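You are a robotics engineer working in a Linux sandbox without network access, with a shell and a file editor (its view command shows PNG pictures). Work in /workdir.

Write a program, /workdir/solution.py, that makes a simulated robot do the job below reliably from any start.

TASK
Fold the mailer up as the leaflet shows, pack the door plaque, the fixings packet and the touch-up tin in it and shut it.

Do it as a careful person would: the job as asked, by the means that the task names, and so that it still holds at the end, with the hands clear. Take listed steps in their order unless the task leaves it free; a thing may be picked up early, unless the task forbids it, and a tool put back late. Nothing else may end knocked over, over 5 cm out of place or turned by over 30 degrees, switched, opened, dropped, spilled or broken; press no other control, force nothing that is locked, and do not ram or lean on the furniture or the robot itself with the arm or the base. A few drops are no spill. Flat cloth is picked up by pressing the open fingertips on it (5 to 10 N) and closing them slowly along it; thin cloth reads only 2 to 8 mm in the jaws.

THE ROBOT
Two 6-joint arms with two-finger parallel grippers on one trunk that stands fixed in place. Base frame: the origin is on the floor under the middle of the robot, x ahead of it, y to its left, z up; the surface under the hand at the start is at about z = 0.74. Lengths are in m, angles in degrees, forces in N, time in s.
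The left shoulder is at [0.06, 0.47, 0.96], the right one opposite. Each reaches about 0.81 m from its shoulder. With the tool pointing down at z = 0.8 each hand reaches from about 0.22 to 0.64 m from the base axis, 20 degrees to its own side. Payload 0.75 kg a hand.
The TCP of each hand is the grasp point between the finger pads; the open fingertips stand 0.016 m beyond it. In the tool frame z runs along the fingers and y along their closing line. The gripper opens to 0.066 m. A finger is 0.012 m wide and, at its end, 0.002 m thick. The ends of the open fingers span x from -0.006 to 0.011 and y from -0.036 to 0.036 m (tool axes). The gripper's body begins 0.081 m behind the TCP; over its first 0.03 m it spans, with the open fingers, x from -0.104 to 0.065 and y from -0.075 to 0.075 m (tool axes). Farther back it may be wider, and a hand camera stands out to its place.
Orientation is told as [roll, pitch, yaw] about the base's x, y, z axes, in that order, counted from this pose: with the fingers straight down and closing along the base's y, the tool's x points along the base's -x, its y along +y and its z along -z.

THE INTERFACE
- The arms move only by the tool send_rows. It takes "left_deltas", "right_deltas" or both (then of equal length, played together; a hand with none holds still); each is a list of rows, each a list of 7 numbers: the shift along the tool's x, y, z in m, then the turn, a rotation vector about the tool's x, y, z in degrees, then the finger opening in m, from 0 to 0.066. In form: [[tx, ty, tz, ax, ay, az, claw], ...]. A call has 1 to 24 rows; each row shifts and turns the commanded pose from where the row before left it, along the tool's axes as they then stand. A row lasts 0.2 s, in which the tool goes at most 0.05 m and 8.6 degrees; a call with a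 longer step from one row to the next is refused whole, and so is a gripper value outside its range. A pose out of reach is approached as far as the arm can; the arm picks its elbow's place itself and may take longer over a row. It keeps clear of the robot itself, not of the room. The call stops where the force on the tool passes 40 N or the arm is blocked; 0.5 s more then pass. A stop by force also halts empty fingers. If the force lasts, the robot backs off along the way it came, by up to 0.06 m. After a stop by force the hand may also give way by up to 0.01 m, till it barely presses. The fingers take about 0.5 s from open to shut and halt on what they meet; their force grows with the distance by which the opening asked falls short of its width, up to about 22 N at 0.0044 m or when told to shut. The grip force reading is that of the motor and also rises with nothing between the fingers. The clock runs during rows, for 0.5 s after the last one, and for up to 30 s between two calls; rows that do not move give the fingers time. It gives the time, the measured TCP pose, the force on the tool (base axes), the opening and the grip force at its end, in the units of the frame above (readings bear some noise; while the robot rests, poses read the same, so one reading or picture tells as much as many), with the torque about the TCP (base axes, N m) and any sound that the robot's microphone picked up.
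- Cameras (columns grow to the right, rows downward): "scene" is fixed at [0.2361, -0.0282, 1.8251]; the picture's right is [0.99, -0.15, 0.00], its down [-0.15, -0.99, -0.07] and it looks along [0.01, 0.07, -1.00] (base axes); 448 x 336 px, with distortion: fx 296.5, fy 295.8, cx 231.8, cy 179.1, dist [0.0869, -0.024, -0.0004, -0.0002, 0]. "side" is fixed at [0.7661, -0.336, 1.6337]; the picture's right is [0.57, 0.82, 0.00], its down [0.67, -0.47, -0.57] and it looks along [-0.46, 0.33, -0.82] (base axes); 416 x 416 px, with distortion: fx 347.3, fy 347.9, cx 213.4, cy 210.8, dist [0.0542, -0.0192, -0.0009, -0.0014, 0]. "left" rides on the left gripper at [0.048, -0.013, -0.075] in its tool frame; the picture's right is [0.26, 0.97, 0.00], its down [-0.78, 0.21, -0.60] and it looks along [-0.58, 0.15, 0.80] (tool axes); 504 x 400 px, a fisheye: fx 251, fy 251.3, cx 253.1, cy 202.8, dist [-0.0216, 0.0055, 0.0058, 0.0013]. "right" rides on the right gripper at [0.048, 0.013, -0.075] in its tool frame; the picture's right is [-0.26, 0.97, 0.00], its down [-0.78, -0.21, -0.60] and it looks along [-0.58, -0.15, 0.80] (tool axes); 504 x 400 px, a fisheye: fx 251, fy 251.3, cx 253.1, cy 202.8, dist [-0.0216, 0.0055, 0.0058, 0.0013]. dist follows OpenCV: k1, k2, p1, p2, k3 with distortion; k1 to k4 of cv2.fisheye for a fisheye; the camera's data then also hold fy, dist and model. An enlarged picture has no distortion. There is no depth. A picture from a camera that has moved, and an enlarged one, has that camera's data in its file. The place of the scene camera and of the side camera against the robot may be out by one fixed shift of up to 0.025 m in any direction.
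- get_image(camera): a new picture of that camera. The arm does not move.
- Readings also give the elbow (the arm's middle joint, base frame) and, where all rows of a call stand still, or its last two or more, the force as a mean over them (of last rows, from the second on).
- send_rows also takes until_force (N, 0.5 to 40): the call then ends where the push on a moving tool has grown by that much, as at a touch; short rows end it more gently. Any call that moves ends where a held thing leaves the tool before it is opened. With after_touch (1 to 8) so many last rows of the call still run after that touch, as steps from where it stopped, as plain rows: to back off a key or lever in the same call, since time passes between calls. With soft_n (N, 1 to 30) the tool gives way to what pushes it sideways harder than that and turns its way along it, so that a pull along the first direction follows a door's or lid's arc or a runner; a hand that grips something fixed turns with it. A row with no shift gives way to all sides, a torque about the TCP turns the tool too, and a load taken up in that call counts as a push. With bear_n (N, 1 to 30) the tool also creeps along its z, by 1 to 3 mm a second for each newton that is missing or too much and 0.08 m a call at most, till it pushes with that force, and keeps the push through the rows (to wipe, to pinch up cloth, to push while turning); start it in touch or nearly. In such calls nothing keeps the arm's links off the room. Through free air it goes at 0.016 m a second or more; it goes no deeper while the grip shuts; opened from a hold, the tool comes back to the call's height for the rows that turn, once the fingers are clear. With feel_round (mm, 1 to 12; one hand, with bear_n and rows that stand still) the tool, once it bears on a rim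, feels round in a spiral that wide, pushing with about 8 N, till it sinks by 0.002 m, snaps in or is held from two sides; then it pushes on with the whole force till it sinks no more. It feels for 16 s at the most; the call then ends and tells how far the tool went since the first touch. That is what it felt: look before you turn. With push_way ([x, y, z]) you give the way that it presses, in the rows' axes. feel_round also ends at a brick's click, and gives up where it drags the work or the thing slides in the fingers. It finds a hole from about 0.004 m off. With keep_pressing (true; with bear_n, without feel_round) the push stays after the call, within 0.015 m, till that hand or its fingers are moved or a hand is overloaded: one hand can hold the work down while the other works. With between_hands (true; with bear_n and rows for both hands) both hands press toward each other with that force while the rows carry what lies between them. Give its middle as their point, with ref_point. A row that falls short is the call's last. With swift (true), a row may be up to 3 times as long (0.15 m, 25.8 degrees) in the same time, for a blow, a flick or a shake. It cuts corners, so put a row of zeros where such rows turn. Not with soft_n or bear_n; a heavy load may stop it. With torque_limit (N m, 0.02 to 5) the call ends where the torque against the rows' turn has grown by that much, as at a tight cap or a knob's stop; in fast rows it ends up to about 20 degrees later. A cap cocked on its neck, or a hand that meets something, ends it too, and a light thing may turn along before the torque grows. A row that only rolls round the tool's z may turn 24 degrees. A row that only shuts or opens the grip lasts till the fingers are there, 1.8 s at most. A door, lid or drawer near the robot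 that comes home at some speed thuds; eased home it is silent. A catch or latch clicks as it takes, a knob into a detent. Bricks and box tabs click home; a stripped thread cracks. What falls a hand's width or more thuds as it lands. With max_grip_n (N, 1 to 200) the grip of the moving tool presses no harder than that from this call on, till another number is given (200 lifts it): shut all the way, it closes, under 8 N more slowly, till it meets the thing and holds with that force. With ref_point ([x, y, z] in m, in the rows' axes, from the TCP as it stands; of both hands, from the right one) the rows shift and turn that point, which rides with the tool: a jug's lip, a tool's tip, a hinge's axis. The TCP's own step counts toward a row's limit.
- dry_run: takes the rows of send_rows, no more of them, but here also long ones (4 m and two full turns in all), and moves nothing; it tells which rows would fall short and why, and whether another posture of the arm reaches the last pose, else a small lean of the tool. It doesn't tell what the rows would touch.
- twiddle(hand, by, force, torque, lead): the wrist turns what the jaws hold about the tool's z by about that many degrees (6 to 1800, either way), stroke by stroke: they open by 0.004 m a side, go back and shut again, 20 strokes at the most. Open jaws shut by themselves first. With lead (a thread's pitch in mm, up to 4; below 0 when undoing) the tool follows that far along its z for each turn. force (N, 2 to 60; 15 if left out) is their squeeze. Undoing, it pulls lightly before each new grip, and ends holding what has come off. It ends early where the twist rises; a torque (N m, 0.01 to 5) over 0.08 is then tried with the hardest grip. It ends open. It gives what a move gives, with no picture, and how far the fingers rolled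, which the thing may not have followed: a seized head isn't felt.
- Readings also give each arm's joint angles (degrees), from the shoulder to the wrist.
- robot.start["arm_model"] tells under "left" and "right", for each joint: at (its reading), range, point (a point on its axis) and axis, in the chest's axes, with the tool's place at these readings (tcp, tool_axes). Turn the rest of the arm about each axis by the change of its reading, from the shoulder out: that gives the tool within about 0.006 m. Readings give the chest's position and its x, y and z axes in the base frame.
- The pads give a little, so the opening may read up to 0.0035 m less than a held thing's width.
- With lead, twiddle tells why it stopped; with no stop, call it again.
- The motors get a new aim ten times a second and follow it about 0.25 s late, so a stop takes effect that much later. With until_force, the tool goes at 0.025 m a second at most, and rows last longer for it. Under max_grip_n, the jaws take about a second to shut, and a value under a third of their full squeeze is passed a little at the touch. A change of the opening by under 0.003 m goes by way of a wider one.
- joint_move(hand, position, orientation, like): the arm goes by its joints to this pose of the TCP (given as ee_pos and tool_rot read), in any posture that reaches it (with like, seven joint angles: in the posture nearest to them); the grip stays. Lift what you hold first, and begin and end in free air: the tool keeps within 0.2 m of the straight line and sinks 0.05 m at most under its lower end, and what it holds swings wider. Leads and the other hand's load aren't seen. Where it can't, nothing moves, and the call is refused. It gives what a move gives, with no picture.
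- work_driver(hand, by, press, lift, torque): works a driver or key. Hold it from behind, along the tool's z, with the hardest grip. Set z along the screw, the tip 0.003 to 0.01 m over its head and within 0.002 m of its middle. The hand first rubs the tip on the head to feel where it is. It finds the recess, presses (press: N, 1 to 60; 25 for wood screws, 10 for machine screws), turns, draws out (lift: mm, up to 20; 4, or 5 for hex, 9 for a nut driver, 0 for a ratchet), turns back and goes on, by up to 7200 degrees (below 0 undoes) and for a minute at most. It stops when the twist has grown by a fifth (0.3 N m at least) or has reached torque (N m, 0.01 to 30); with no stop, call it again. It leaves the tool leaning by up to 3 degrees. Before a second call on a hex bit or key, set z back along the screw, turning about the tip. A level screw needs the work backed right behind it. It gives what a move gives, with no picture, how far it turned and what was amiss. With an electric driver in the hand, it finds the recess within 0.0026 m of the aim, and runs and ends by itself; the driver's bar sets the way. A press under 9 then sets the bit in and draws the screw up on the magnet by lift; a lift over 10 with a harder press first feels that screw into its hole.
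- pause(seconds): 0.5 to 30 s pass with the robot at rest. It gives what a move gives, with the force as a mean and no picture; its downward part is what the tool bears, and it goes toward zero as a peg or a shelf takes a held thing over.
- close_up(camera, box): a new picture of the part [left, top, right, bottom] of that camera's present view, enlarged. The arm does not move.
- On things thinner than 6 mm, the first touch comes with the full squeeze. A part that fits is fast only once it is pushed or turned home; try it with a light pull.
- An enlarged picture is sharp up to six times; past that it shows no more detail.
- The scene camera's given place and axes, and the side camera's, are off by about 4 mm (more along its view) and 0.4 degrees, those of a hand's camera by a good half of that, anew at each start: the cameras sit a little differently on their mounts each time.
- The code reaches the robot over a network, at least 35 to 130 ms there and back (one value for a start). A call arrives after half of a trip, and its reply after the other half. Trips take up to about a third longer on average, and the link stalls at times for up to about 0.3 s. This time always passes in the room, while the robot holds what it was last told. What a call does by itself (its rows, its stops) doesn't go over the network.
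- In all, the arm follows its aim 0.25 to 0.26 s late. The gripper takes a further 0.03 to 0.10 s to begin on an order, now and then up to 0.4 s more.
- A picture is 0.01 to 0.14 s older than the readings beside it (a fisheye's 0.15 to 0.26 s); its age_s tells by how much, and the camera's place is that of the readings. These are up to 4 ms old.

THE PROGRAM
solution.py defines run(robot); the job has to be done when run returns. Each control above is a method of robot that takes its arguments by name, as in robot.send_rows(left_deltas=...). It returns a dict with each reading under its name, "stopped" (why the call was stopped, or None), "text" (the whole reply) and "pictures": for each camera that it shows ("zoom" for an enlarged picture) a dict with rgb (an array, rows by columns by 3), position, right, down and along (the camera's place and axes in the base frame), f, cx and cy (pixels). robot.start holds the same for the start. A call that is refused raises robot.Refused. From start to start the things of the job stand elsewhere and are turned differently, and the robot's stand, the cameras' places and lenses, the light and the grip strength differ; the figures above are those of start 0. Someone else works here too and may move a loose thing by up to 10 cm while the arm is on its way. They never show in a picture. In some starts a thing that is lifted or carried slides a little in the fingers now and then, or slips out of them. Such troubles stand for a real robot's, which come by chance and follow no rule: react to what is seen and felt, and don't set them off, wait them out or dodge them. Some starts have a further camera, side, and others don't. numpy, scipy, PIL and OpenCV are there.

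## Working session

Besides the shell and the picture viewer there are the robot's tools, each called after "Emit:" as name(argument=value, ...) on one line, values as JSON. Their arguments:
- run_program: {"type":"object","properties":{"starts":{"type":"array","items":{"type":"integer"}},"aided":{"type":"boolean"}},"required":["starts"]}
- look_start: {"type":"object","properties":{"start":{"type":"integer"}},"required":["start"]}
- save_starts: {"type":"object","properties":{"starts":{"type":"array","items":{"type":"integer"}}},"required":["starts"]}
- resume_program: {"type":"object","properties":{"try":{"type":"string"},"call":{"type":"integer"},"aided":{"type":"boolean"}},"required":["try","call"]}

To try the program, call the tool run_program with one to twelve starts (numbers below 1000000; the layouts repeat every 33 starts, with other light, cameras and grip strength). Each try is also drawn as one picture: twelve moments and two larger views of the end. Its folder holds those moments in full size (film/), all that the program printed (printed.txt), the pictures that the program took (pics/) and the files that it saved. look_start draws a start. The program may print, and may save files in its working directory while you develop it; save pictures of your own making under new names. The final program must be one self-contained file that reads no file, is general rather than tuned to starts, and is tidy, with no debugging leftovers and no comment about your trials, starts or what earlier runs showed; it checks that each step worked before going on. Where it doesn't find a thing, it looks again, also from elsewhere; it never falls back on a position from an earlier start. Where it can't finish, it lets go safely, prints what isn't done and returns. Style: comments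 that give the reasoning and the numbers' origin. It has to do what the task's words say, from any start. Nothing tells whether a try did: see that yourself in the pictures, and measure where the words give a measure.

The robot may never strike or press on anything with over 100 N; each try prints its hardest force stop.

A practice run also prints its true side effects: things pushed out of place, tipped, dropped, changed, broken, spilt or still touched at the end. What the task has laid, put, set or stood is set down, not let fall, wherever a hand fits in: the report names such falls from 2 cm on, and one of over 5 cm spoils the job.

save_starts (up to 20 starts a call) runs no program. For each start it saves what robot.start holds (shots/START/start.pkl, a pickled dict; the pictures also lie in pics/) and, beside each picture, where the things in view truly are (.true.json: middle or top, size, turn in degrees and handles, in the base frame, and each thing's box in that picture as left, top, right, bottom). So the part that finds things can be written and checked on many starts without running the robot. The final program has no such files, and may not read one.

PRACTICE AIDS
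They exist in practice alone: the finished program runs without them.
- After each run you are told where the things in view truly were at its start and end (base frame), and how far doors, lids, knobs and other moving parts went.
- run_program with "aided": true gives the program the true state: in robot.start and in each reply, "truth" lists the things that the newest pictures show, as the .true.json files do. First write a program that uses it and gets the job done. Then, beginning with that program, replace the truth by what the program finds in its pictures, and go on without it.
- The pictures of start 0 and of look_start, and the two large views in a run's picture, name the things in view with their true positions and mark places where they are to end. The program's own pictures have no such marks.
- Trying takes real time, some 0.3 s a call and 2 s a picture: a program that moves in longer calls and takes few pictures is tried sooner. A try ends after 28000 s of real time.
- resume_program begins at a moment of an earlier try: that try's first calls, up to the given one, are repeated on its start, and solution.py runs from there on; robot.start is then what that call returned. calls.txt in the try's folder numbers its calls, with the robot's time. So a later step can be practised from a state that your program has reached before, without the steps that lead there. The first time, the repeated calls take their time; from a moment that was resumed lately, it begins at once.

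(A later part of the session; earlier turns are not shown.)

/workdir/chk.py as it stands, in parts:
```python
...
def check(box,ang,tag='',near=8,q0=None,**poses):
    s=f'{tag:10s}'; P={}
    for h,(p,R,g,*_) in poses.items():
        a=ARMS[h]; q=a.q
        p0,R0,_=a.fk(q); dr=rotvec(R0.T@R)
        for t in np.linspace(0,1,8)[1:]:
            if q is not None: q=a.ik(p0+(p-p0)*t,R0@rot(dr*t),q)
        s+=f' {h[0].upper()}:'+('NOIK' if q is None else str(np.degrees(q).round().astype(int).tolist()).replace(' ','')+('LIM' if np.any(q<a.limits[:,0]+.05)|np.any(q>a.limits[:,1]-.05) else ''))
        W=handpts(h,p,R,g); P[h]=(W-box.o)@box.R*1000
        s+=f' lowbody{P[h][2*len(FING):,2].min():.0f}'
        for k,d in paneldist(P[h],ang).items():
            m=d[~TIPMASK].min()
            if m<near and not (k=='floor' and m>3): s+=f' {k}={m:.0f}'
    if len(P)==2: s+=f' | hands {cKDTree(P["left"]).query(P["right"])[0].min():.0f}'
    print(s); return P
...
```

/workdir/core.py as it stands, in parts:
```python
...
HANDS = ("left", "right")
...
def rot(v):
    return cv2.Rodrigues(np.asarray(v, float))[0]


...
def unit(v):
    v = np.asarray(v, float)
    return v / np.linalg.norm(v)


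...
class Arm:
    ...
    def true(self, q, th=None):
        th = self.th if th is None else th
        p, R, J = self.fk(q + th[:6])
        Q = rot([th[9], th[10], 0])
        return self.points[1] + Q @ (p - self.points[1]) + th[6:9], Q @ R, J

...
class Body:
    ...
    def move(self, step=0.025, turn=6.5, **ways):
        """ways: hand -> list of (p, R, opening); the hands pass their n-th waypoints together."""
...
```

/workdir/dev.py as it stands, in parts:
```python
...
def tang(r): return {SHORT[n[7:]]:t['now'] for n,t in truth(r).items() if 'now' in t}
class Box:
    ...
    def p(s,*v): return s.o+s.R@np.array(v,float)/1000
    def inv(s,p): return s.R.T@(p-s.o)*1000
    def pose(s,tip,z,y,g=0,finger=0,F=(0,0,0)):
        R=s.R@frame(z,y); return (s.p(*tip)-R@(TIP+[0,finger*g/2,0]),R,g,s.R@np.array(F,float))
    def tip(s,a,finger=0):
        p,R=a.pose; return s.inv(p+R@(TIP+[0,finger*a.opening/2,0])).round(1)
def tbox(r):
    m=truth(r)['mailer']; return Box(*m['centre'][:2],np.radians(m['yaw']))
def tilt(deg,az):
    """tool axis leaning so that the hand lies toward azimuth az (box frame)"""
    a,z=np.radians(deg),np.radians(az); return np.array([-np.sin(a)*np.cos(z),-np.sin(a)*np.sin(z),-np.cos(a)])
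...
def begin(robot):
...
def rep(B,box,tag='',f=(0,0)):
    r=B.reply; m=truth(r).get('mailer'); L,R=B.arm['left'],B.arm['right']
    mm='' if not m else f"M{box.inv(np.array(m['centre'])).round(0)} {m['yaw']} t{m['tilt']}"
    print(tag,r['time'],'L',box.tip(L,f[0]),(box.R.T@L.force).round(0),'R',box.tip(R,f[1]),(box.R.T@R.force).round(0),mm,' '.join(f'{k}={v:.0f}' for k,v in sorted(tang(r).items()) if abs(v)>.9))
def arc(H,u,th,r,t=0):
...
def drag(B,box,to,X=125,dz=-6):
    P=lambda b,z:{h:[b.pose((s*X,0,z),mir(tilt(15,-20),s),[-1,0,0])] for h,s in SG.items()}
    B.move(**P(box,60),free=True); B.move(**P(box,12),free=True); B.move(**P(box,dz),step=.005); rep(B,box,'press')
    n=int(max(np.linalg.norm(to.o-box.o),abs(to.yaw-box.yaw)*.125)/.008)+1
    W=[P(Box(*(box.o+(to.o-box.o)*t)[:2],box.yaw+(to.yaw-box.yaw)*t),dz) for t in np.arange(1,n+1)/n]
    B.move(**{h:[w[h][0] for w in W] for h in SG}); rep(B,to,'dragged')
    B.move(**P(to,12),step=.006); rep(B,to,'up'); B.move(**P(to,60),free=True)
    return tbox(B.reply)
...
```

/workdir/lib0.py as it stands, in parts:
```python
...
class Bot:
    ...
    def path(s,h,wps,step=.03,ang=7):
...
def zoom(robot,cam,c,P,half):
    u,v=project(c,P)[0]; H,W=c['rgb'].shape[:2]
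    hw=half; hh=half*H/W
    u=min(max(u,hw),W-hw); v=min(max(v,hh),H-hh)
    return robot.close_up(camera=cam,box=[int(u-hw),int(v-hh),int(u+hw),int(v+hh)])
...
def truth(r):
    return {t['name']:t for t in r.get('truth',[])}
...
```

```bash
cd /workdir; cat vis.py vis2.py lib0.py; ls tools cache view | head -120
```

```text
import numpy as np, cv2
from scipy.spatial.transform import Rotation as Rot
from lib0 import project
def rot(v): return cv2.Rodrigues(np.asarray(v,float))[0]
T=1.5
def _panels():
    P={}
    def sym(h): return h+[(-x,y) for x,y in h[::-1]]
    notch=[(11*np.cos(a),-118.7+11*np.sin(a)) for a in np.radians([90,67,45,22,0])]
    # name: parent, pivot, axis, outline
    P['floor']=(None,None,None,sym([(93.3,-54),(93.3,54)]))
    P['front']=('floor',(0,-54),(-1,0),sym(notch[1:]+[(89.9,-118.7),(89.9,-54)]))
    P['back']=('floor',(0,54),(1,0),sym([(89.9,54),(89.9,118.9)]))
    P['lid']=('back',(0,118.9),(1,0),sym([(82,118.9),(82,223.6)]))
    P['tuck']=('lid',(0,223.6),(1,0),sym([(77,223.6)]+[(55+22*np.cos(a),260+22*np.sin(a)) for a in np.radians([0,22,45,67,90])]))
    ear=[(89.9,57.2),(135.5,57.2),(139,61),(139,100.4),(114.5,114.7),(89.9,116)]
    for s,n in((1,'R'),(-1,'L')):
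        def add(name,parent,x,poly): P[name+n]=(parent,(s*x,0),(0,-s),[(s*a,b) for a,b in poly])
        add('outer','floor',93.3,[(93.3,-54),(98,-55),(158.3,-55),(158.3,55),(98,55),(93.3,54)])
        add('top','outer'+n,158.3,[(158.3,-50.5),(165.2,-50.5),(165.2,50.5),(158.3,50.5)])
        h=[(165.2,-50),(226.8,-48),(226.8,-39),(230.2,-36.5),(230.2,-20),(226.8,-17.5)]
        add('inner','top'+n,165.2,h+[(a,-b) for a,b in h[::-1]])
        add('earB','back',89.9,ear); add('earF','front',89.9,[(a,-b) for a,b in ear])
        add('wing','lid',82,[(82,122),(90,122.3),(96.5,124.8),(109.3,132.6),(118.6,141),(128.3,152.5),(137.3,165.4),(137.3,196.5),(82,217)])
    out={}
    for k,(pa,pv,ax,poly) in P.items():
        poly=np.array(poly,float)
        if cv2.contourArea(poly.astype(np.float32),True)<0: poly=poly[::-1]
        out[k]=dict(parent=pa,poly=poly,pivot=None if pv is None else np.array([*pv,0.]),axis=None if ax is None else np.array([*ax,0.]))
    return out
PANELS=_panels()
def _samples(step=5):
    for k,p in PANELS.items():
        pts=[];tan=[];free=[]
        for a,b in zip(p['poly'],np.roll(p['poly'],-1,0)):
            L=np.linalg.norm(b-a); t=(b-a)/L; n=np.array([t[1],-t[0]]); m=max(1,int(L/step))
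            if L<4: continue
            for i in range(m):
                q=a+t*L*(i+.5)/m
                pts.append([*q,0]); tan.append([*t,0])
                free.append(not any(cv2.pointPolygonTest(o['poly'].astype(np.float32),tuple(map(float,q+.6*n)),False)>0 for j,o in PANELS.items() if j!=k))
        if k=='floor':
            for sx in(1,-1):
                for sy in(1,-1):
                    for d in(-7.5,-2.5,2.5,7.5):
                        for e in(1,-1): pts.append([sx*86.4+e*2.5,sy*28.2+d,0]); tan.append([0,-e,0]); free.append(True)
                    for e in(1,-1): pts.append([sx*86.4,sy*28.2+e*11.4,0]); tan.append([e,0,0]); free.append(True)
        p['pts'],p['tan'],p['free']=np.array(pts),np.array(tan),np.array(free)
_samples()
def fold(ang):
    """4x4 placement of each panel in the box frame (mm) for hinge angles in degrees"""
    F={}
    for k,p in PANELS.items():
        M=np.eye(4)
        if p['parent']:
            R=rot(p['axis']*np.radians(ang.get(k,0))); M[:3,:3]=R; M[:3,3]=p['pivot']-R@p['pivot']; M=F[p['parent']]@M
        F[k]=M
    return F
FLAT=np.vstack([p['pts'][p['free']] for p in PANELS.values()])+[0,0,T]
FLATN=np.cross(np.vstack([p['tan'][p['free']] for p in PANELS.values()]),[0,0,1])
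def sample(img,uv):
    uv=np.asarray(uv,np.float32); sh=uv.shape[:-1]; uv=uv.reshape(-1,2); n=len(uv)
    pad=(-n)%1000; uv=np.vstack([uv,np.zeros((pad,2),np.float32)]).reshape(-1,1000,2)
    return cv2.remap(img,uv,None,cv2.INTER_LINEAR,borderMode=cv2.BORDER_CONSTANT,borderValue=float('nan')).reshape(-1)[:n].reshape(sh)
def classes(rgb):
    """+1 card, -1 coloured background, 0 dark"""
    f=cv2.GaussianBlur(rgb.astype(np.float32),(0,0),1)+4; lo=f.min(2); 
    top=np.percentile(lo,97); white=np.median(f[lo>.85*top],0)
    g=f/white; sat=1-g.min(2)/g.max(2)
    S=np.zeros(lo.shape,np.float32); S[(sat>.25)&(g.max(2)>.2)]=-1; S[(sat<.18)&(g.min(2)>.55)]=1
    return S,g
def moved(c,w,t,about):
    R=rot(w); d=dict(c)
    for k in('right','down','along'): d[k]=R@c[k]
    d['position']=about+R@(c['position']-about)+t
    return d
def fit_cam(c,o,Rb,about,coarse=True):
    """true camera pose from the flat blank; turn about `about` and shift"""
    S,g=classes(c['rgb']); W=lambda P:o+P@Rb.T/1000
    x=np.zeros(6)
    if coarse:
        Sb=cv2.GaussianBlur(S,(0,0),2); Pi,Po=W(FLAT[::3]-6*FLATN[::3]),W(FLAT[::3]+6*FLATN[::3]); PP=np.vstack([Pi,Po]); sg=np.r_[np.ones(len(Pi)),-np.ones(len(Po))]
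        G=np.radians(np.arange(-8,8.1,2)); best=-1e9
        for w in np.stack(np.meshgrid(G,G,G),-1).reshape(-1,3):
            s=np.nansum(sample(Sb,project(moved(c,w,0,about),PP))*sg)
            if s>best: best,x[:3]=s,w
    I=np.ascontiguousarray(cv2.GaussianBlur(g.min(2),(0,0),.7)).astype(np.float32)
    P=W(FLAT); N=FLATN@Rb.T; sig=np.array([.1,.1,.1,.02,.02,.02])
    for r in(16,12,8,6,4,3,3):
        cc=moved(c,x[:3],x[3:],about); uv=project(cc,P); t=project(cc,P+np.cross([0,0,1],N)*.001)-uv
        n=np.stack([t[:,1],-t[:,0]],1); n/=np.linalg.norm(n,axis=1,keepdims=True); n*=np.sign(np.sum(n*(project(cc,P+N*.001)-uv),1))[:,None]
        d=np.arange(-r-2,r+2.1,.5); pr=sample(I,uv[:,None]+d[None,:,None]*n[:,None])
        gr=(pr[:,:-4]-pr[:,4:])*(pr[:,:-4]>.55); gr=np.nan_to_num(gr); dd=d[2:-2]
        j=np.argmax(gr*np.exp(-.5*(dd/r)**2)*(np.abs(dd)<=r),1); j=np.clip(j,1,len(dd)-2); i=np.arange(len(j))
        a,b_,e=gr[i,j-1],gr[i,j],gr[i,j+1]; off=dd[j]+.5*np.clip(.5*(a-e)/np.minimum(a-2*b_+e,-1e-6),-1,1)
        ok=(b_>.15)&np.isfinite(pr).all(1)&((P-cc['position'])@cc['along']>0)
        if ok.sum()<12: return None
        tg=uv+off[:,None]*n
        for it in range(4):
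            f=lambda x:np.sum((project(moved(c,x[:3],x[3:],about),P[ok])-tg[ok])*n[ok],1)
            r0=f(x); J=np.stack([(f(x+1e-5*e)-r0)/1e-5 for e in np.eye(6)],1); w=1/(1+(r0/max(.6,r/6))**2)**2
            H=J.T@(J*w[:,None])+np.diag(1/sig**2); x=x-np.linalg.solve(H,J.T@(w*r0)+x/sig**2)
    return dict(x=x,n=int((np.abs(r0)<1).sum()),rms=float(np.sqrt(np.sum(w*r0**2)/w.sum())),cov=np.linalg.inv(H),cam=moved(c,x[:3],x[3:],about),res=r0,ok=ok)
def draw(c,o,Rb,ang={},sc=1,col=(255,0,0)):
    im=cv2.resize(c['rgb'],None,fx=sc,fy=sc,interpolation=cv2.INTER_CUBIC); F=fold(ang)
    for k,p in PANELS.items():
        P=(p['pts']+[0,0,T])@F[k][:3,:3].T+F[k][:3,3]
        for u in (project(c,o+P@Rb.T/1000)+.5)*sc-.5:
            if np.all(np.abs(u)<5000): cv2.circle(im,tuple(np.round(u).astype(int).tolist()),1,col,-1)
    return im
from core import *
from vis import PANELS, fold, FLAT, FLATN, sample, classes, T, draw

def finger_edges(gap):
    P, along = [], []
    for s in (1, -1):
        a, b = np.array([7.74, 0, 16.3]), np.array([-1.69, 0, 16.3])
        for p, q, ts in ((a, b, np.linspace(.2, .8, 6)), (b, np.array([-17.95, 4.27, -30]), np.linspace(.06, .8, 10)),
                         (np.array([14.47, 14.4, -15]), a + [0, 2.14, 0], np.linspace(.2, .92, 10))):
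            P += [((p + (q - p) * t) / 1000 + [0, gap / 2, 0]) * [1, s, 1] for t in ts]
            along += [unit(q - p) * [s, 1, s]] * len(ts)
    return np.array(P), np.array(along)

def gauss_newton(f, x, prior, scale, rounds=3):
    for _ in range(rounds):
        r = f(x)
        J = np.stack([(f(x + 1e-5 * e) - r) / 1e-5 for e in np.eye(len(x))], 1)
        w = 1 / (1 + (r / scale) ** 2) ** 2
        H = J.T @ (J * w[:, None])
        x = x - np.linalg.solve(H + np.diag(prior ** -2.), J.T @ (w * r) + x / prior ** 2)
    return x, r, H

def fit_mount(c, gap):
    I = cv2.GaussianBlur(np.minimum(c["rgb"][..., 0], 150).astype(np.float32), (0, 0), .6)
    P, along = finger_edges(gap)
    x = np.zeros(6)
    for r in (20, 12, 8, 5, 3, 2, 2):
        cc = nudged(c, x, c["position"])
        uv = project(cc, P)
        t = project(cc, P + along * 1e-4) - uv
        n = t[:, ::-1] * [-1, 1] / np.linalg.norm(t, axis=1, keepdims=True)
        d = np.arange(-r - 1.5, r + 1.6, .25)
        prof = sample(I, uv[:, None] + d[:, None] * n[:, None])
        rise = prof[:, 12:] - prof[:, :-12]
        target, ok = uv + d[6:-6][rise.argmax(1)][:, None] * n, rise.max(1) > 15
        x, res, H = gauss_newton(lambda x: np.sum((project(nudged(c, x, c["position"]), P) - target) * n, 1)[ok],
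                                 x, 3 * Arm.PRIOR[11:], max(.5, r / 5))
    return x, H, np.sum(np.abs(res) < .7) / len(P)

def cam_axes(c):
    return np.stack([c["right"], c["down"], c["along"]], 1)

def sqrt_info(H, floor):
    C = np.linalg.inv(H + np.eye(len(H))) + np.diag(floor ** 2)
    return np.linalg.cholesky(np.linalg.inv(C)).T

def fit_arm(arm, views, mount, box_o, box_R):
    """views: (q, camera in tool axes, fitted camera in the world, point it was fitted about, information)"""
    def residuals(th):
        out = [th / Arm.PRIOR, mount[1] @ (th[11:] - mount[0])]
        for q, c_tool, seen, about, W in views:
            c = arm.camera(c_tool, q, th)
            Q = cam_axes(seen) @ cam_axes(c).T
            r = W @ np.r_[rotvec(Q), seen["position"] - about - Q @ (c["position"] - about)]
            out.append(r / (1 + r @ r / 25) ** .4)
        return np.concatenate(out)
    s = least_squares(residuals, arm.th, x_scale=Arm.PRIOR)
    return s.x, np.linalg.norm(s.fun[23:].reshape(-1, 6), axis=1)
import numpy as np, time
from scipy.spatial.transform import Rotation as Rot
np.set_printoptions(precision=4,suppress=True,linewidth=200)
R0=np.diag([-1.,1,-1])
def rpy2R(a): return Rot.from_euler('xyz',a,degrees=True).as_matrix()@R0
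def R2rpy(R): return Rot.from_matrix(R@R0).as_euler('xyz',degrees=True)
class Bot:
    def __init__(s,robot):
        s.r=robot; s.last=robot.start
        s.cmd={h:[np.array(s.last[h+'_ee_pos']),rpy2R(s.last[h+'_tool_rot']),min(.066,s.last[h+'_opening'])] for h in('left','right')}
    def meas(s,h): return np.array(s.last[h+'_ee_pos']),rpy2R(s.last[h+'_tool_rot'])
    def path(s,h,wps,step=.03,ang=7):
        p,R,g=s.cmd[h]; out=[]
        for w in wps:
            p2=p if w[0] is None else np.array(w[0],float); R2=R if w[1] is None else w[1]; g2=g if len(w)<3 or w[2] is None else w[2]
            rv=Rot.from_matrix(R.T@R2).as_rotvec()
            n=int(max(1,np.ceil(np.linalg.norm(p2-p)/step),np.ceil(np.degrees(np.linalg.norm(rv))/ang)))
            for i in range(1,n+1): out.append((p+(p2-p)*i/n,R@Rot.from_rotvec(rv*i/n).as_matrix(),g2))
            p,R,g=p2,R2,g2
        return out
    def go(s,left=None,right=None,step=.03,ang=7,**kw):
        P={h:s.path(h,w,step,ang) for h,w in(('left',left),('right',right)) if w}
        n=max(map(len,P.values()))
        for h in P: P[h]+= [P[h][-1]]*(n-len(P[h]))
        for k in range(0,n,24):
            a={}
            for h in P:
                p,R,g=s.cmd[h]; rows=[]
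                for p2,R2,g2 in P[h][k:k+24]:
                    rows.append([*map(float,R.T@(p2-p)),*map(float,Rot.from_matrix(R.T@R2).as_rotvec(degrees=True)),float(g2)]); p,R,g=p2,R2,g2
                a[h+'_deltas']=rows; s.cmd[h]=[p,R,g]
            s.last=s.r.send_rows(**a,**kw)
            if s.last['stopped']:
                print('STOP',s.last['stopped'])
                if 'measured one' in s.last['stopped']:
                    for h in s.cmd: s.cmd[h][:2]=s.meas(h)
                break
        return s.last
    def show(s,tag=''):
        for h in('left','right'):
            p,R=s.meas(h); c=s.cmd[h]
            print(tag,h,'t',s.last['time'],'p',p,'err mm',((p-c[0])*1000).round(1),'rot err',Rot.from_matrix(R@c[1].T).as_rotvec(degrees=True).round(1),'F',s.last[h+'_wrist_force'],'open',s.last[h+'_opening'])
import cv2
def project(c,P):
    P=np.atleast_2d(P)-c['position']; x=P@c['right'];y=P@c['down'];z=P@c['along']
    m=c.get('model'); fy=c.get('fy',c['f'])
    if m=='fisheye':
        r=np.hypot(x,y)+1e-12; th=np.arctan2(r,z); k=c['dist']
        d=th*(1+k[0]*th**2+k[1]*th**4+k[2]*th**6+k[3]*th**8); u,v=d*x/r,d*y/r
    else:
        u,v=x/z,y/z
        if m=='radial':
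            k1,k2,p1,p2,k3=c['dist']; r2=u*u+v*v; s=1+k1*r2+k2*r2**2+k3*r2**3
            u,v=u*s+2*p1*u*v+p2*(r2+2*u*u),v*s+p1*(r2+2*v*v)+2*p2*u*v
    return np.stack([c['f']*u+c['cx'],fy*v+c['cy']],1)
def zoom(robot,cam,c,P,half):
    u,v=project(c,P)[0]; H,W=c['rgb'].shape[:2]
    hw=half; hh=half*H/W
    u=min(max(u,hw),W-hw); v=min(max(v,hh),H-hh)
    return robot.close_up(camera=cam,box=[int(u-hw),int(v-hh),int(u+hw),int(v+hh)])
def frame(z,y):
    z=np.array(z,float);z/=np.linalg.norm(z); y=np.array(y,float);y-=z*(y@z);y/=np.linalg.norm(y)
    return np.stack([np.cross(y,z),y,z],1)
def truth(r):
    return {t['name']:t for t in r.get('truth',[])}
def angs(r):
    T=truth(r); o=[]
    for n in sorted(T):
        if 'now' in T[n] and abs(T[n]['now'])>.4: o.append(f"{''.join(w[0] if w in('left','right','front','back') and len(n.split())>3 else w[:5] for w in n.split()[1:])}={T[n]['now']}")
    m=T.get('mailer',{})
    return f"{m.get('centre')} {m.get('yaw')} t{m.get('tilt')} "+' '.join(o)
class MF:
    def __init__(s,r):
        m=truth(r)['mailer']; s.o=np.array([*m['centre'][:2],.740]); s.R=Rot.from_euler('z',m['yaw'],degrees=True).as_matrix()
    def p(s,x,y,z): return s.o+s.R@np.array([x,y,z])/1000
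    def inv(s,p): return s.R.T@(p-s.o)*1000
    def pose(s,tip,z,y,g=0,finger=0):
        R=s.R@frame(z,y)
        return (s.p(*tip)-R@np.array([0,finger*g/2,.016]),R,g)
    def tip(s,b,h,finger=0):
        p,R=b.meas(h); return s.inv(p+R@np.array([0,finger*b.last[h+'_opening']/2,.016])).round(1)
cache:
th_2649998.pkl

tools:
calfit.py
errmodel.py
errmodel2.py
fingerfit.py
geo.py
mont.py
rect.py
stiff.py
stiff2.py
summ.py
top.py

view:
a.png
scenes0.png
scenes1.png
scenes2.png
```

```bash
cd /workdir; python3 tools/mont.py view/a.png 2 1.3 start0/pics/000_scene.png start0/pics/000_side.png; ls runs | tail -5; ls runs/034*/ runs/034*/film; cat tools/mont.py
```

```text
030_start27
031_start27
032_start27
033_start27
034_start27
runs/034_start27/:
calls.txt
film
film.png
log.pkl
pics
printed.txt
solution.py

runs/034_start27/film:
00_0s.png
01_5s.png
02_5s.png
03_17s.png
04_24s.png
05_29s.png
06_35s.png
07_47s.png
08_77s.png
09_95s.png
10_118s.png
11_118s.png
import sys
from PIL import Image, ImageDraw
# mont.py out cols scale files...
out,cols,sc=sys.argv[1],int(sys.argv[2]),float(sys.argv[3]); fs=sys.argv[4:]
ims=[Image.open(f).convert('RGB') for f in fs]
ims=[im.resize((int(im.width*sc),int(im.height*sc)),Image.LANCZOS) for im in ims]
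w=max(i.width for i in ims);h=max(i.height for i in ims)
W=Image.new('RGB',(w*min(cols,len(ims)),h*((len(ims)+cols-1)//cols)))
for i,(im,f) in enumerate(zip(ims,fs)):
    ImageDraw.Draw(im).text((3,3),f.split('/')[-1][:-4],fill=(255,255,0)); W.paste(im,(w*(i%cols),h*(i//cols)))
W.save(out)
```

View /workdir/view/a.png

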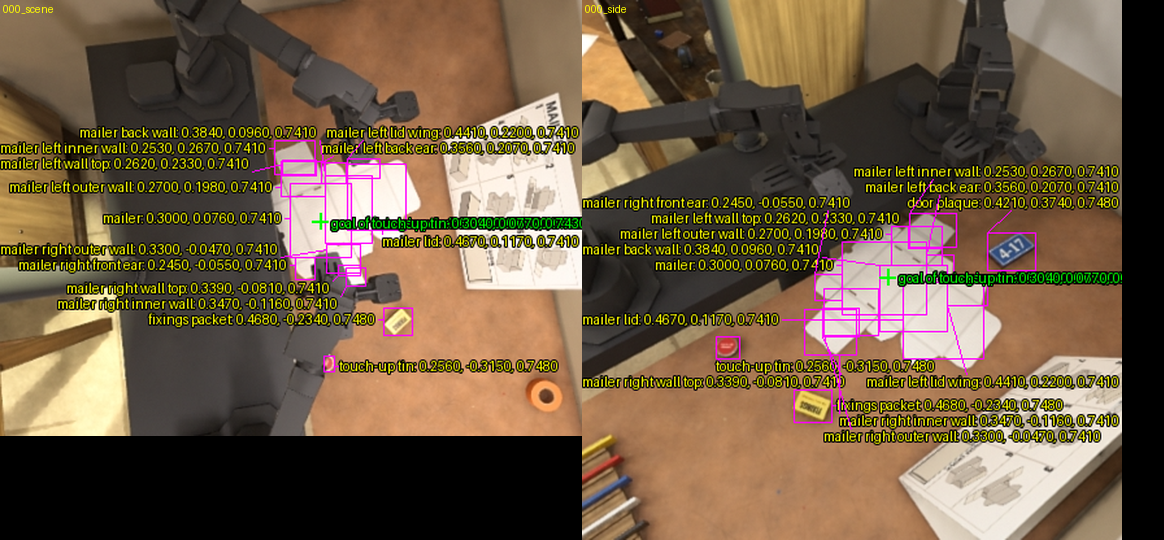

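```bash
cd /workdir; head -12 runs/034*/calls.txt | cut -c1-220; tail -3 runs/034*/calls.txt | cut -c1-200; python3 - <<'E'
import json,glob
f=sorted(glob.glob('shots/27/**/*.true.json',recursive=True)); print(f)
d=json.load(open(f[-1])); d=d if isinstance(d,list) else d.get('things',d)
for t in d:
    if any(k in t['name'] for k in('lid','plaque','tin','packet','tuck')) or t['name']=='mailer': print(json.dumps(t)[:420])
E
```

```text
1 1.4 s send_rows
2 5.3 s send_rows
3 5.3 s get_image
4 5.4 s get_image
5 6.4 s send_rows
6 8.3 s send_rows
7 10.5 s send_rows
8 11.9 s send_rows
9 13.7 s send_rows
10 15.3 s send_rows
11 17.4 s send_rows
12 18.8 s send_rows
29 95.4 s pause
30 97.7 s send_rows
31 118.3 s pause
['shots/27/pics/000_left.true.json', 'shots/27/pics/000_right.true.json', 'shots/27/pics/000_scene.true.json', 'shots/27/pics/000_side.true.json']
{"name": "mailer", "centre": [0.324, -0.002, 0.741], "size": [0.186, 0.108, 0.003], "yaw": -87.0, "tilt": 0, "foot_top_z": [0.74, 0.743], "box": [190, 232, 270, 286]}
{"name": "door plaque", "centre": [0.3, 0.336, 0.748], "size": [0.11, 0.055, 0.016], "yaw": 127.0, "tilt": 0, "foot_top_z": [0.74, 0.756], "box": [130, 196, 169, 213]}
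{"name": "fixings packet", "centre": [0.381, -0.291, 0.748], "size": [0.065, 0.04, 0.016], "yaw": 132.0, "tilt": 0, "foot_top_z": [0.74, 0.756], "box": [322, 299, 357, 321]}
{"name": "touch-up tin", "centre": [0.486, -0.314, 0.748], "size": [0.046, 0.046, 0.016], "yaw": -162.0, "tilt": 0, "foot_top_z": [0.74, 0.756], "box": [363, 282, 385, 301]}
{"name": "mailer left lid wing", "centre": [0.49, 0.112, 0.741], "handles": [[0.499, 0.137, 0.741]], "moves": "turns", "axis": [1.0, 0.05, 0.0], "pivot": [0.489, 0.088, 0.741], "now": 0.0, "shut_open": [90.0, 0.0], "box": [233, 206, 258, 224]}
{"name": "mailer lid", "centre": [0.495, 0.006, 0.741], "moves": "turns", "axis": [0.05, -1.0, 0.0], "pivot": [0.443, 0.004, 0.741], "now": -0.0, "shut_open": [90.0, 0.0], "box": [237, 209, 304, 250]}
{"name": "mailer tuck flap", "centre": [0.576, 0.011, 0.741], "handles": [[0.597, 0.012, 0.741]], "moves": "turns", "axis": [0.05, -1.0, 0.0], "pivot": [0.547, 0.009, 0.741], "now": -0.0, "shut_open": [90.0, 0.0], "box": [261, 204, 311, 232]}
```

```bash
cd /workdir; cat > har.py <<'E'
"""development harness: stages with checkpoints"""
from dev import *
import glob
Body.take=_take=sys.modules['dev']._take
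class Counted:
    def __init__(s,robot,n=0): s.__dict__.update(r=robot,n=n,start=robot.start,Refused=robot.Refused)
    def __getattr__(s,k):
        f=getattr(s.r,k)
        def g(**a):
            s.n+=1; return f(**a)
        return g
class S: pass
def save(s,name):
    B=s.B; rb=B.robot; rp=B.reply; B.robot=None; B.reply={k:v for k,v in rp.items() if k!='pictures'}
    pickle.dump((s,rb.n,rb.start),open(f'ck_{name}.pkl','wb')); B.robot=rb; B.reply=rp; print(f'== {name} call {rb.n}')
def play(robot,stages,resume=None):
    if resume:
        s,n,st=pickle.load(open(glob.glob('/workdir/runs/%03d_*/ck_%s.pkl'%resume)[0],'rb')); s.B.robot=Counted(robot,n); s.B.robot.start=st
    else:
        s=S(); s.B,s.box=begin(Counted(robot))
    for f in stages:
        f(s); save(s,f.__name__)
def see(s,*cams):
    for c in cams or('scene','side'):
        if c in s.B.robot.start['pictures']: r=s.B.robot.get_image(camera=c)
    s.B.reply=dict(s.B.reply,truth=r['truth'])
def shot(s,P=(0,0,30),half=60,cam='side'):
    r=zoom(s.B.robot,cam,s.B.robot.start['pictures'][cam],s.box.p(*P),half); return r
def st(s,tag,keys=None,f=(0,0)):
    B,box=s.B,s.box; r=B.reply; m=truth(r).get('mailer'); t=tang(r); o=f'{tag} {r["time"]:.0f}s'
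    for h,k in zip(HANDS,f):
        if k is not None: o+=f' {h[0].upper()}'+str(box.tip(B.arm[h],k).round().astype(int).tolist()).replace(' ','')
    if m: o+=' M'+str(box.inv(np.array(m['centre'])).round().astype(int).tolist()).replace(' ','')+f"{m['yaw']-np.degrees(box.yaw):+.0f} t{m['tilt']}"
    print(o,' '.join(f'{k}={v:.0f}' for k,v in sorted(t.items()) if (k in keys if keys else abs(v)>.9)))
E
cat > solution.py <<'E'
import sys; sys.path.insert(0,'/workdir')
from har import *
def place(s):
    s.box=drag(s.B,s.box,Box(.30,-.02,np.radians(-112))); print(s.box.o,np.degrees(s.box.yaw))
def back1(s):
    B,box=s.B,s.box; u=unit([.348,.937,0]); E=np.array([112,205.9,0])
    H=lambda h,F=0,inw=0:box.pose((54,42,h),tilt(30,215),[-.6,.8,0],F=(inw*u[0],inw*u[1],-F))
    def P(th,d,l=15,N=0,up=0,z=None):
        Q=rot([np.radians(th),0,0]); p=Q@(E+u*d-[0,54,.5])+[0,54,1.5]
        if z is not None: p[2]=z
        return box.pose(p,tilt(l,69.6),u,.04,1,-N*Q@u+[0,0,up])
    B.move(left=[H(60),H(30)],right=[P(0,8,z=60),P(0,8,z=30)],free=True); see(s)
    B.move(left=[H(10)],right=[P(0,6,z=8)],free=True); B.move(left=[H(4),H(4,14)],step=.004)
    N=7
    B.move(right=[P(0,5,z=4),P(0,4,z=0),P(0,4,z=0,up=-5),None,None],step=.004); st(s,'down',f=(0,1))
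    B.move(right=[P(0,-1,z=0,N=N+2,up=-5),None],step=.003); st(s,'in',f=(0,1))
    for t in(3,6,9,12,16,20,25):
        B.move(right=[P(t-3,-1,N=N,up=1),P(t,-1,N=N,up=1)]); st(s,t,f=(0,1))
    B.move(right=[P(t,-1,N=N/2) for t in(20,15,10,6)]+[P(4,5)]); st(s,'let go',f=(0,1))
def run(robot): play(robot,[place,back1])
E
python3 - <<'E'
import sys; sys.path.insert(0,'/workdir')
from chk import *
box=Box(.30,-.02,np.radians(-112)); u=unit([.348,.937,0]); E=np.array([112,205.9,0])
for th,l in((0,15),(25,15),(25,30),(45,35)):
    Q=rot([np.radians(th),0,0]); p=Q@(E-[0,54,.5])+[0,54,1.5]
    for y in([-.6,.8,0],[.6,-.8,0]):
        check(box,{'back':th},str(th),left=box.pose((54,42,4),tilt(30,215),y),right=box.pose(p,tilt(l,69.6),u,.04,1))
    check(box,{'back':th},str(th),right=box.pose(p,tilt(l,69.6),-u,.04,-1))
E
```

```text
0          L:[63,50,76,17,26,-26] lowbody43 floor=3 R:[30,42,87,17,57,153] lowbody73 wingR=4 | hands 64
0          L:[62,49,78,18,25,153] lowbody37 floor=3 R:[30,42,87,17,57,153] lowbody73 wingR=4 | hands 80
0          R:[31,43,85,17,58,-27] lowbody73 wingR=4
25         L:[63,50,76,17,26,-26] lowbody43 floor=3 R:[32,34,88,16,63,156] lowbody137 wingR=4 | hands 53
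25         L:[62,49,78,18,25,153] lowbody37 floor=3 R:[32,34,88,16,63,156] lowbody137 wingR=4 | hands 87
25         R:[32,35,86,16,64,-23] lowbody137 wingR=4
25         L:[63,50,76,17,26,-26] lowbody43 floor=3 R:[26,38,83,29,73,146] lowbody115 wingR=5 | hands 80
25         L:[62,49,78,18,25,153] lowbody37 floor=3 R:[26,38,83,29,73,146] lowbody115 wingR=5 | hands 99
25         R:[26,39,81,29,74,-34] lowbody115 wingR=5
45         L:[63,50,76,17,26,-26] lowbody43 floor=3 R:[26,33,86,33,78,147] lowbody150 wingR=5 | hands 50
45         L:[62,49,78,18,25,153] lowbody37 floor=3 R:[26,33,86,33,78,147] lowbody150 wingR=5 | hands 80
45         R:[27,34,84,33,78,-33] lowbody150 wingR=5
```

```bash
cd /workdir; sed -i 's/tilt(l,69.6),u,.04,1,/tilt(l,69.6),-u,.04,-1,/; s/f=(0,1)/f=(0,-1)/g' solution.py; grep -n "69.6" solution.py
```

```text
11:        return box.pose(p,tilt(l,69.6),-u,.04,-1,-N*Q@u+[0,0,up])
```

Emit:
run_program(starts=[27], aided=true)

```text
start 27: the program crashed; ended at 12 s after 7 calls; force stops 1, the hardest at 40 N; side effects: none; picture: runs/035_start27/film.png
truly, at the start (base frame, m): mailer middle [0.324, -0.002, 0.741], turned -87.0 degrees; door plaque middle [0.3, 0.336, 0.748], turned 127.0 degrees; mailer inside top [0.328, -0.002, 0.743], turned -87.0 degrees; fixings packet middle [0.381, -0.291, 0.748], turned 132.0 degrees; touch-up tin middle [0.486, -0.314, 0.748], turned -162.0 degrees; mailer left back ear middle [0.403, 0.116, 0.741], turned to 0.0 degrees (shut 90.0, open 0.0); mailer left lid wing middle [0.49, 0.112, 0.741], turned to 0.0 degrees (shut 90.0, open 0.0); mailer left outer wall middle [0.317, 0.124, 0.741], turned to -0.0 degrees (shut 90.0, open 0.0); mailer left wall top middle [0.316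, 0.16, 0.741], turned to 0.0 degrees (shut 90.0, open 0.0); mailer back wall middle [0.41, 0.002, 0.741], turned to -0.0 degrees (shut 90.0, open 0.0); mailer left inner wall middle [0.314, 0.195, 0.741], turned to 0.0 degrees (shut 90.0, open 0.0); mailer lid middle [0.495, 0.006, 0.741], turned to -0.0 degrees (shut 90.0, open 0.0); mailer left front ear middle [0.233, 0.107, 0.741], turned to -0.0 degrees (shut 90.0, open 0.0); mailer tuck flap middle [0.576, 0.011, 0.741], turned to -0.0 degrees (shut 90.0, open 0.0); mailer front wall middle [0.238, -0.006, 0.741], turned to 0.0 degrees (shut 90.0, open 0.0); mailer right back ear middle [0.414, -0.111, 0.741], turned to 0.0 degrees (shut 90.0, open 0.0)
truly, at the end (base frame, m): mailer middle [0.325, -0.002, 0.742], turned -88.0 degrees; door plaque middle [0.3, 0.336, 0.748], turned 127.0 degrees; mailer inside top [0.329, -0.002, 0.743], turned -88.0 degrees; fixings packet middle [0.381, -0.291, 0.748], turned 132.0 degrees; touch-up tin middle [0.486, -0.314, 0.748], turned -162.0 degrees; mailer right front ear middle [0.243, -0.119, 0.742], turned to 0.0 degrees (shut 90.0, open 0.0); mailer left outer wall middle [0.321, 0.124, 0.742], turned to -0.0 degrees (shut 90.0, open 0.0); mailer left back ear middle [0.406, 0.114, 0.742], turned to 0.0 degrees (shut 90.0, open 0.0); mailer left wall top middle [0.319, 0.16, 0.742], turned to 0.6 degrees (shut 90.0, open 0.0); mailer right outer wall middle [0.329, -0.128, 0.742], turned to 0.0 degrees (shut 90.0, open 0.0); mailer right wall top middle [0.33, -0.164, 0.742], turned to 0.5 degrees (shut 90.0, open 0.0); mailer left inner wall middle [0.318, 0.195, 0.742], turned to 0.0 degrees (shut 90.0, open 0.0); mailer right inner wall middle [0.331, -0.199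, 0.742], turned to -0.0 degrees (shut 90.0, open 0.0); mailer left front ear middle [0.236, 0.109, 0.742], turned to 0.0 degrees (shut 90.0, open 0.0); mailer back wall middle [0.411, 0.001, 0.742], turned to -0.0 degrees (shut 90.0, open 0.0); mailer front wall middle [0.239, -0.005, 0.742], turned to 0.1 degrees (shut 90.0, open 0.0)
truly, parts that move: mailer left back ear turns from 90 (shut) to 0 (open) degrees: 0 at the start, 0 to 0 on the way, 0 at the end; mailer left lid wing turns from 90 (shut) to 0 (open) degrees: 0 at the start, 0 to 0 on the way, 0 at the end; mailer left outer wall turns from 90 (shut) to 0 (open) degrees: -0 at the start, -0.1 to -0 on the way, -0 at the end; mailer left wall top turns from 90 (shut) to 0 (open) degrees: 0 at the start, 0 to 0.6 on the way, 0.6 at the end; mailer back wall turns from 90 (shut) to 0 (open) degrees: -0 at the start, -0 to -0 on the way, -0 at the end; mailer left inner wall turns from 90 (shut) to 0 (open) degrees: 0 at the start, 0 to 0 on the way, 0 at the end; mailer lid turns from 90 (shut) to 0 (open) degrees: -0 at the start, -0 to -0 on the way, -0 at the end; mailer left front ear turns from 90 (shut) to 0 (open) degrees: -0 at the start, -0 to -0 on the way, 0 at the end
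press 6.5 L [-125.8   -1.7    3.1] [-20. -13.  26.] R [124.4   0.2   3.8] [ 9. -7. 25.] M[0. 0. 1.] -87.0 t0 
   >> 7.5 ['stopped in row 2 (left hand): the force on the tool passed its limit at 40 N (the readings are from after the stop); the commanded pose is now the measured one']
dragged 7.5 L [-137.2  -34.5    3.9] [ 5. 12. -1.] R [87.3 67.9  7. ] [10. -4.  4.] M[-25.  17.   1.] -88.0 t0 
up 10.9 L [-126.2   -4.8   10.9] [ -6. -14.   3.] R [123.6   2.   11.7] [-10.   2.  -8.] M[-26.  16.   2.] -88.0 t0 
[ 0.33 -0.    0.74] -88.0
== place call 7
Traceback (most recent call last):
  File "solution.py", line 20, in run
    def run(robot): play(robot,[place,back1])
                    ~~~~^^^^^^^^^^^^^^^^^^^^^
  File "/workdir/har.py", line 22, in play
    f(s); save(s,f.__name__)
    ~^^^
  File "solution.py", line 12, in back1
    B.move(left=[H(60),H(30)],right=[P(0,8,z=60),P(0,8,z=30)],free=True); see(s)
    ~~~~~~^^^^^^^^^^^^^^^^^^^^^^^^^^^^^^^^^^^^^^^^^^^^^^^^^^^^^^^^^^^^^^
  File "/workdir/core.py", line 221, in move
    raise Trouble(f"the {h} hand cannot reach {np.round(p + dp * k / n, 3)} {q if q is None else np.degrees(q).round()}")
core.Trouble: the right hand cannot reach [ 0.51 -0.1   0.82] [ 35.  71.  17.  12.  99. -30.]
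```

```bash
cd /workdir; cat >> har.py <<'E'
def drag(s,to,X=125,Y=0,F=8,lean=15,az=-20):
    B,box=s.B,s.box
    P=lambda b,z,f=0,v=(0,0):{h:[b.pose((g*X,Y,z),mir(tilt(lean,az),g),[-1,0,0],F=(0,0,-f))] for h,g in SG.items()}
    B.move(**P(box,60),free=True); B.move(**P(box,12),free=True)
    B.move(**{h:P(box,3)[h]+P(box,3,F)[h] for h in SG},step=.005)
    n=int(max(np.linalg.norm(to.o-box.o),abs(to.yaw-box.yaw)*X/1000)/.008)+1
    W=[P(Box(*(box.o+(to.o-box.o)*t)[:2],box.yaw+(to.yaw-box.yaw)*t),3,F) for t in np.arange(1,n+1)/n]
    B.move(**{h:[w[h][0] for w in W]+[None] for h in SG}); s.box=to; st(s,'dragged')
    B.move(**{h:P(to,3)[h]+P(to,12)[h]+P(to,60)[h] for h in SG},step=.015)
    s.box=tbox(B.reply)
E
```

```text
(no output)
```

```bash
cd /workdir; sed -i 's/s.box=drag(s.B,s.box,Box(.30,-.02,np.radians(-112)));/drag(s,Box(.295,-.025,np.radians(-115)));/' solution.py
```

```text
(no output)
```

Emit:
run_program(starts=[27], aided=true)

```text
start 27: the program ran to its end; ended at 29 s after 21 calls; force stops 1, the hardest at 44 N; side effects: mailer is still touched; picture: runs/036_start27/film.png
truly, at the start (base frame, m): mailer middle [0.324, -0.002, 0.741], turned -87.0 degrees; door plaque middle [0.3, 0.336, 0.748], turned 127.0 degrees; mailer inside top [0.328, -0.002, 0.743], turned -87.0 degrees; fixings packet middle [0.381, -0.291, 0.748], turned 132.0 degrees; touch-up tin middle [0.486, -0.314, 0.748], turned -162.0 degrees; mailer left back ear middle [0.403, 0.116, 0.741], turned to 0.0 degrees (shut 90.0, open 0.0); mailer left lid wing middle [0.49, 0.112, 0.741], turned to 0.0 degrees (shut 90.0, open 0.0); mailer left outer wall middle [0.317, 0.124, 0.741], turned to -0.0 degrees (shut 90.0, open 0.0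); mailer left wall top middle [0.316, 0.16, 0.741], turned to 0.0 degrees (shut 90.0, open 0.0); mailer back wall middle [0.41, 0.002, 0.741], turned to -0.0 degrees (shut 90.0, open 0.0); mailer left inner wall middle [0.314, 0.195, 0.741], turned to 0.0 degrees (shut 90.0, open 0.0); mailer lid middle [0.495, 0.006, 0.741], turned to -0.0 degrees (shut 90.0, open 0.0); mailer left front ear middle [0.233, 0.107, 0.741], turned to -0.0 degrees (shut 90.0, open 0.0); mailer tuck flap middle [0.576, 0.011, 0.741], turned to -0.0 degrees (shut 90.0, open 0.0); mailer front wall middle [0.238, -0.006, 0.741], turned to 0.0 degrees (shut 90.0, open 0.0); mailer right back ear middle [0.414, -0.111, 0.741], turned to 0.0 degrees (shut 90.0, open 0.0)
truly, at the end (base frame, m): mailer middle [0.294, -0.099, 0.741], turned -111.0 degrees; door plaque middle [0.3, 0.336, 0.748], turned 127.0 degrees; mailer inside top [0.298, -0.1, 0.743], turned -111.0 degrees; fixings packet middle [0.379, -0.296, 0.748], turned 129.0 degrees; touch-up tin middle [0.486, -0.314, 0.748], turned -162.0 degrees; mailer lid middle [0.454, -0.161, 0.741], turned to 0.0 degrees (shut 90.0, open 0.0); mailer back wall middle [0.375, -0.13, 0.741], turned to -0.0 degrees (shut 90.0, open 0.0); mailer tuck flap middle [0.529, -0.191, 0.742], turned to 0.2 degrees (shut 90.0, open 0.0); mailer right lid wing middle [0.415, -0.26, 0.742], turned to 0.1 degrees (shut 90.0, open 0.0); mailer left outer wall middle [0.34, 0.018, 0.742], turned to 0.1 degrees (shut 90.0, open 0.0); mailer left back ear middle [0.415, -0.024, 0.742], turned to 0.2 degrees (shut 90.0, open 0.0); mailer front wall middle [0.214, -0.068, 0.742], turned to 0.2 degrees (shut 90.0, open 0.0); mailer right back ear middle [0.332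, -0.236, 0.742], turned to 0.2 degrees (shut 90.0, open 0.0); mailer left lid wing middle [0.492, -0.062, 0.742], turned to 0.1 degrees (shut 90.0, open 0.0); mailer right outer wall middle [0.248, -0.216, 0.742], turned to 0.1 degrees (shut 90.0, open 0.0); mailer left wall top middle [0.353, 0.052, 0.742], turned to 0.5 degrees (shut 90.0, open 0.0)
truly, parts that move: mailer left back ear turns from 90 (shut) to 0 (open) degrees: 0 at the start, 0 to 0.2 on the way, 0.2 at the end; mailer left lid wing turns from 90 (shut) to 0 (open) degrees: 0 at the start, 0 to 0.1 on the way, 0.1 at the end; mailer left outer wall turns from 90 (shut) to 0 (open) degrees: -0 at the start, -0.1 to 0.7 on the way, 0.1 at the end; mailer left wall top turns from 90 (shut) to 0 (open) degrees: 0 at the start, 0 to 1.2 on the way, 0.5 at the end; mailer back wall turns from 90 (shut) to 0 (open) degrees: -0 at the start, -0 to -0 on the way, -0 at the end; mailer left inner wall turns from 90 (shut) to 0 (open) degrees: 0 at the start, 0 to 0 on the way, -0 at the end; mailer lid turns from 90 (shut) to 0 (open) degrees: -0 at the start, -0 to -0 on the way, 0 at the end; mailer left front ear turns from 90 (shut) to 0 (open) degrees: -0 at the start, -0 to 0.1 on the way, 0.1 at the end
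   >> 8.7 ["right hand out of reach, approached as far as the arm can: row 8 (row 8: the arm would meet the robot's body; short by 0.006 m and 2.0 degrees)"]
dragged 9s L[-127,-5,3] R[125,12,4] M[-3,7,1]+6 t0 topL=1
   >> 9.6 ["right hand out of reach, approached as far as the arm can: row 1 (row 1: the arm would meet the robot's body; short by 0.013 m and 2.0 degrees)"]
[ 0.3  -0.03  0.74] -110.0
== place call 6
   >> 16.2 ['stopped in row 7 (left hand): the force on the tool passed its limit at 44 N (the readings are from after the stop); the commanded pose is now the measured one']
down 18s L[61,46,8] R[110,213,4] M[74,22,2]-2 t0 
in 20s L[61,46,8] R[107,206,4] M[72,16,2]-1 t0 
3 21s L[61,46,8] R[102,194,11] M[71,14,1]-1 t0 
6 22s L[61,46,8] R[104,192,16] M[71,14,1]-1 t0 
9 23s L[61,46,8] R[107,191,25] M[71,14,1]-1 t0 
12 24s L[61,46,8] R[106,189,32] M[71,14,1]-1 t0 
16 25s L[61,46,8] R[106,186,41] M[71,14,1]-1 t0 
20 26s L[61,46,8] R[106,185,51] M[71,14,1]-1 t0 
25 27s L[61,46,8] R[107,180,63] M[71,14,1]-1 t0 
let go 29s L[61,46,8] R[113,212,15] M[71,14,1]-1 t0 
== back1 call 21
```

```bash
cd /workdir; cat runs/036*/calls.txt | head -14; ls runs/036*/pics runs/036*/film; python3 tools/mont.py view/a.png 4 .8 runs/036*/film/0[2-9]*.png
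```

```text
1 1.4 s send_rows
2 3.9 s send_rows
3 4.9 s send_rows
4 6.5 s send_rows
5 8.7 s send_rows
6 9.6 s send_rows
7 13.0 s send_rows
8 13.1 s get_image
9 13.2 s get_image
10 14.0 s send_rows
11 16.2 s send_rows
12 18.4 s send_rows
13 19.8 s send_rows
14 21.2 s send_rows
runs/036_start27/film:
00_0s.png
01_7s.png
02_7s.png
03_13s.png
04_13s.png
05_13s.png
06_13s.png
07_18s.png
08_18s.png
09_24s.png
10_24s.png
11_29s.png

runs/036_start27/pics:
000_left.json
000_left.png
000_right.json
000_right.png
000_scene.json
000_scene.png
000_side.json
000_side.png
010_scene.json
010_scene.png
011_side.json
011_side.png
```

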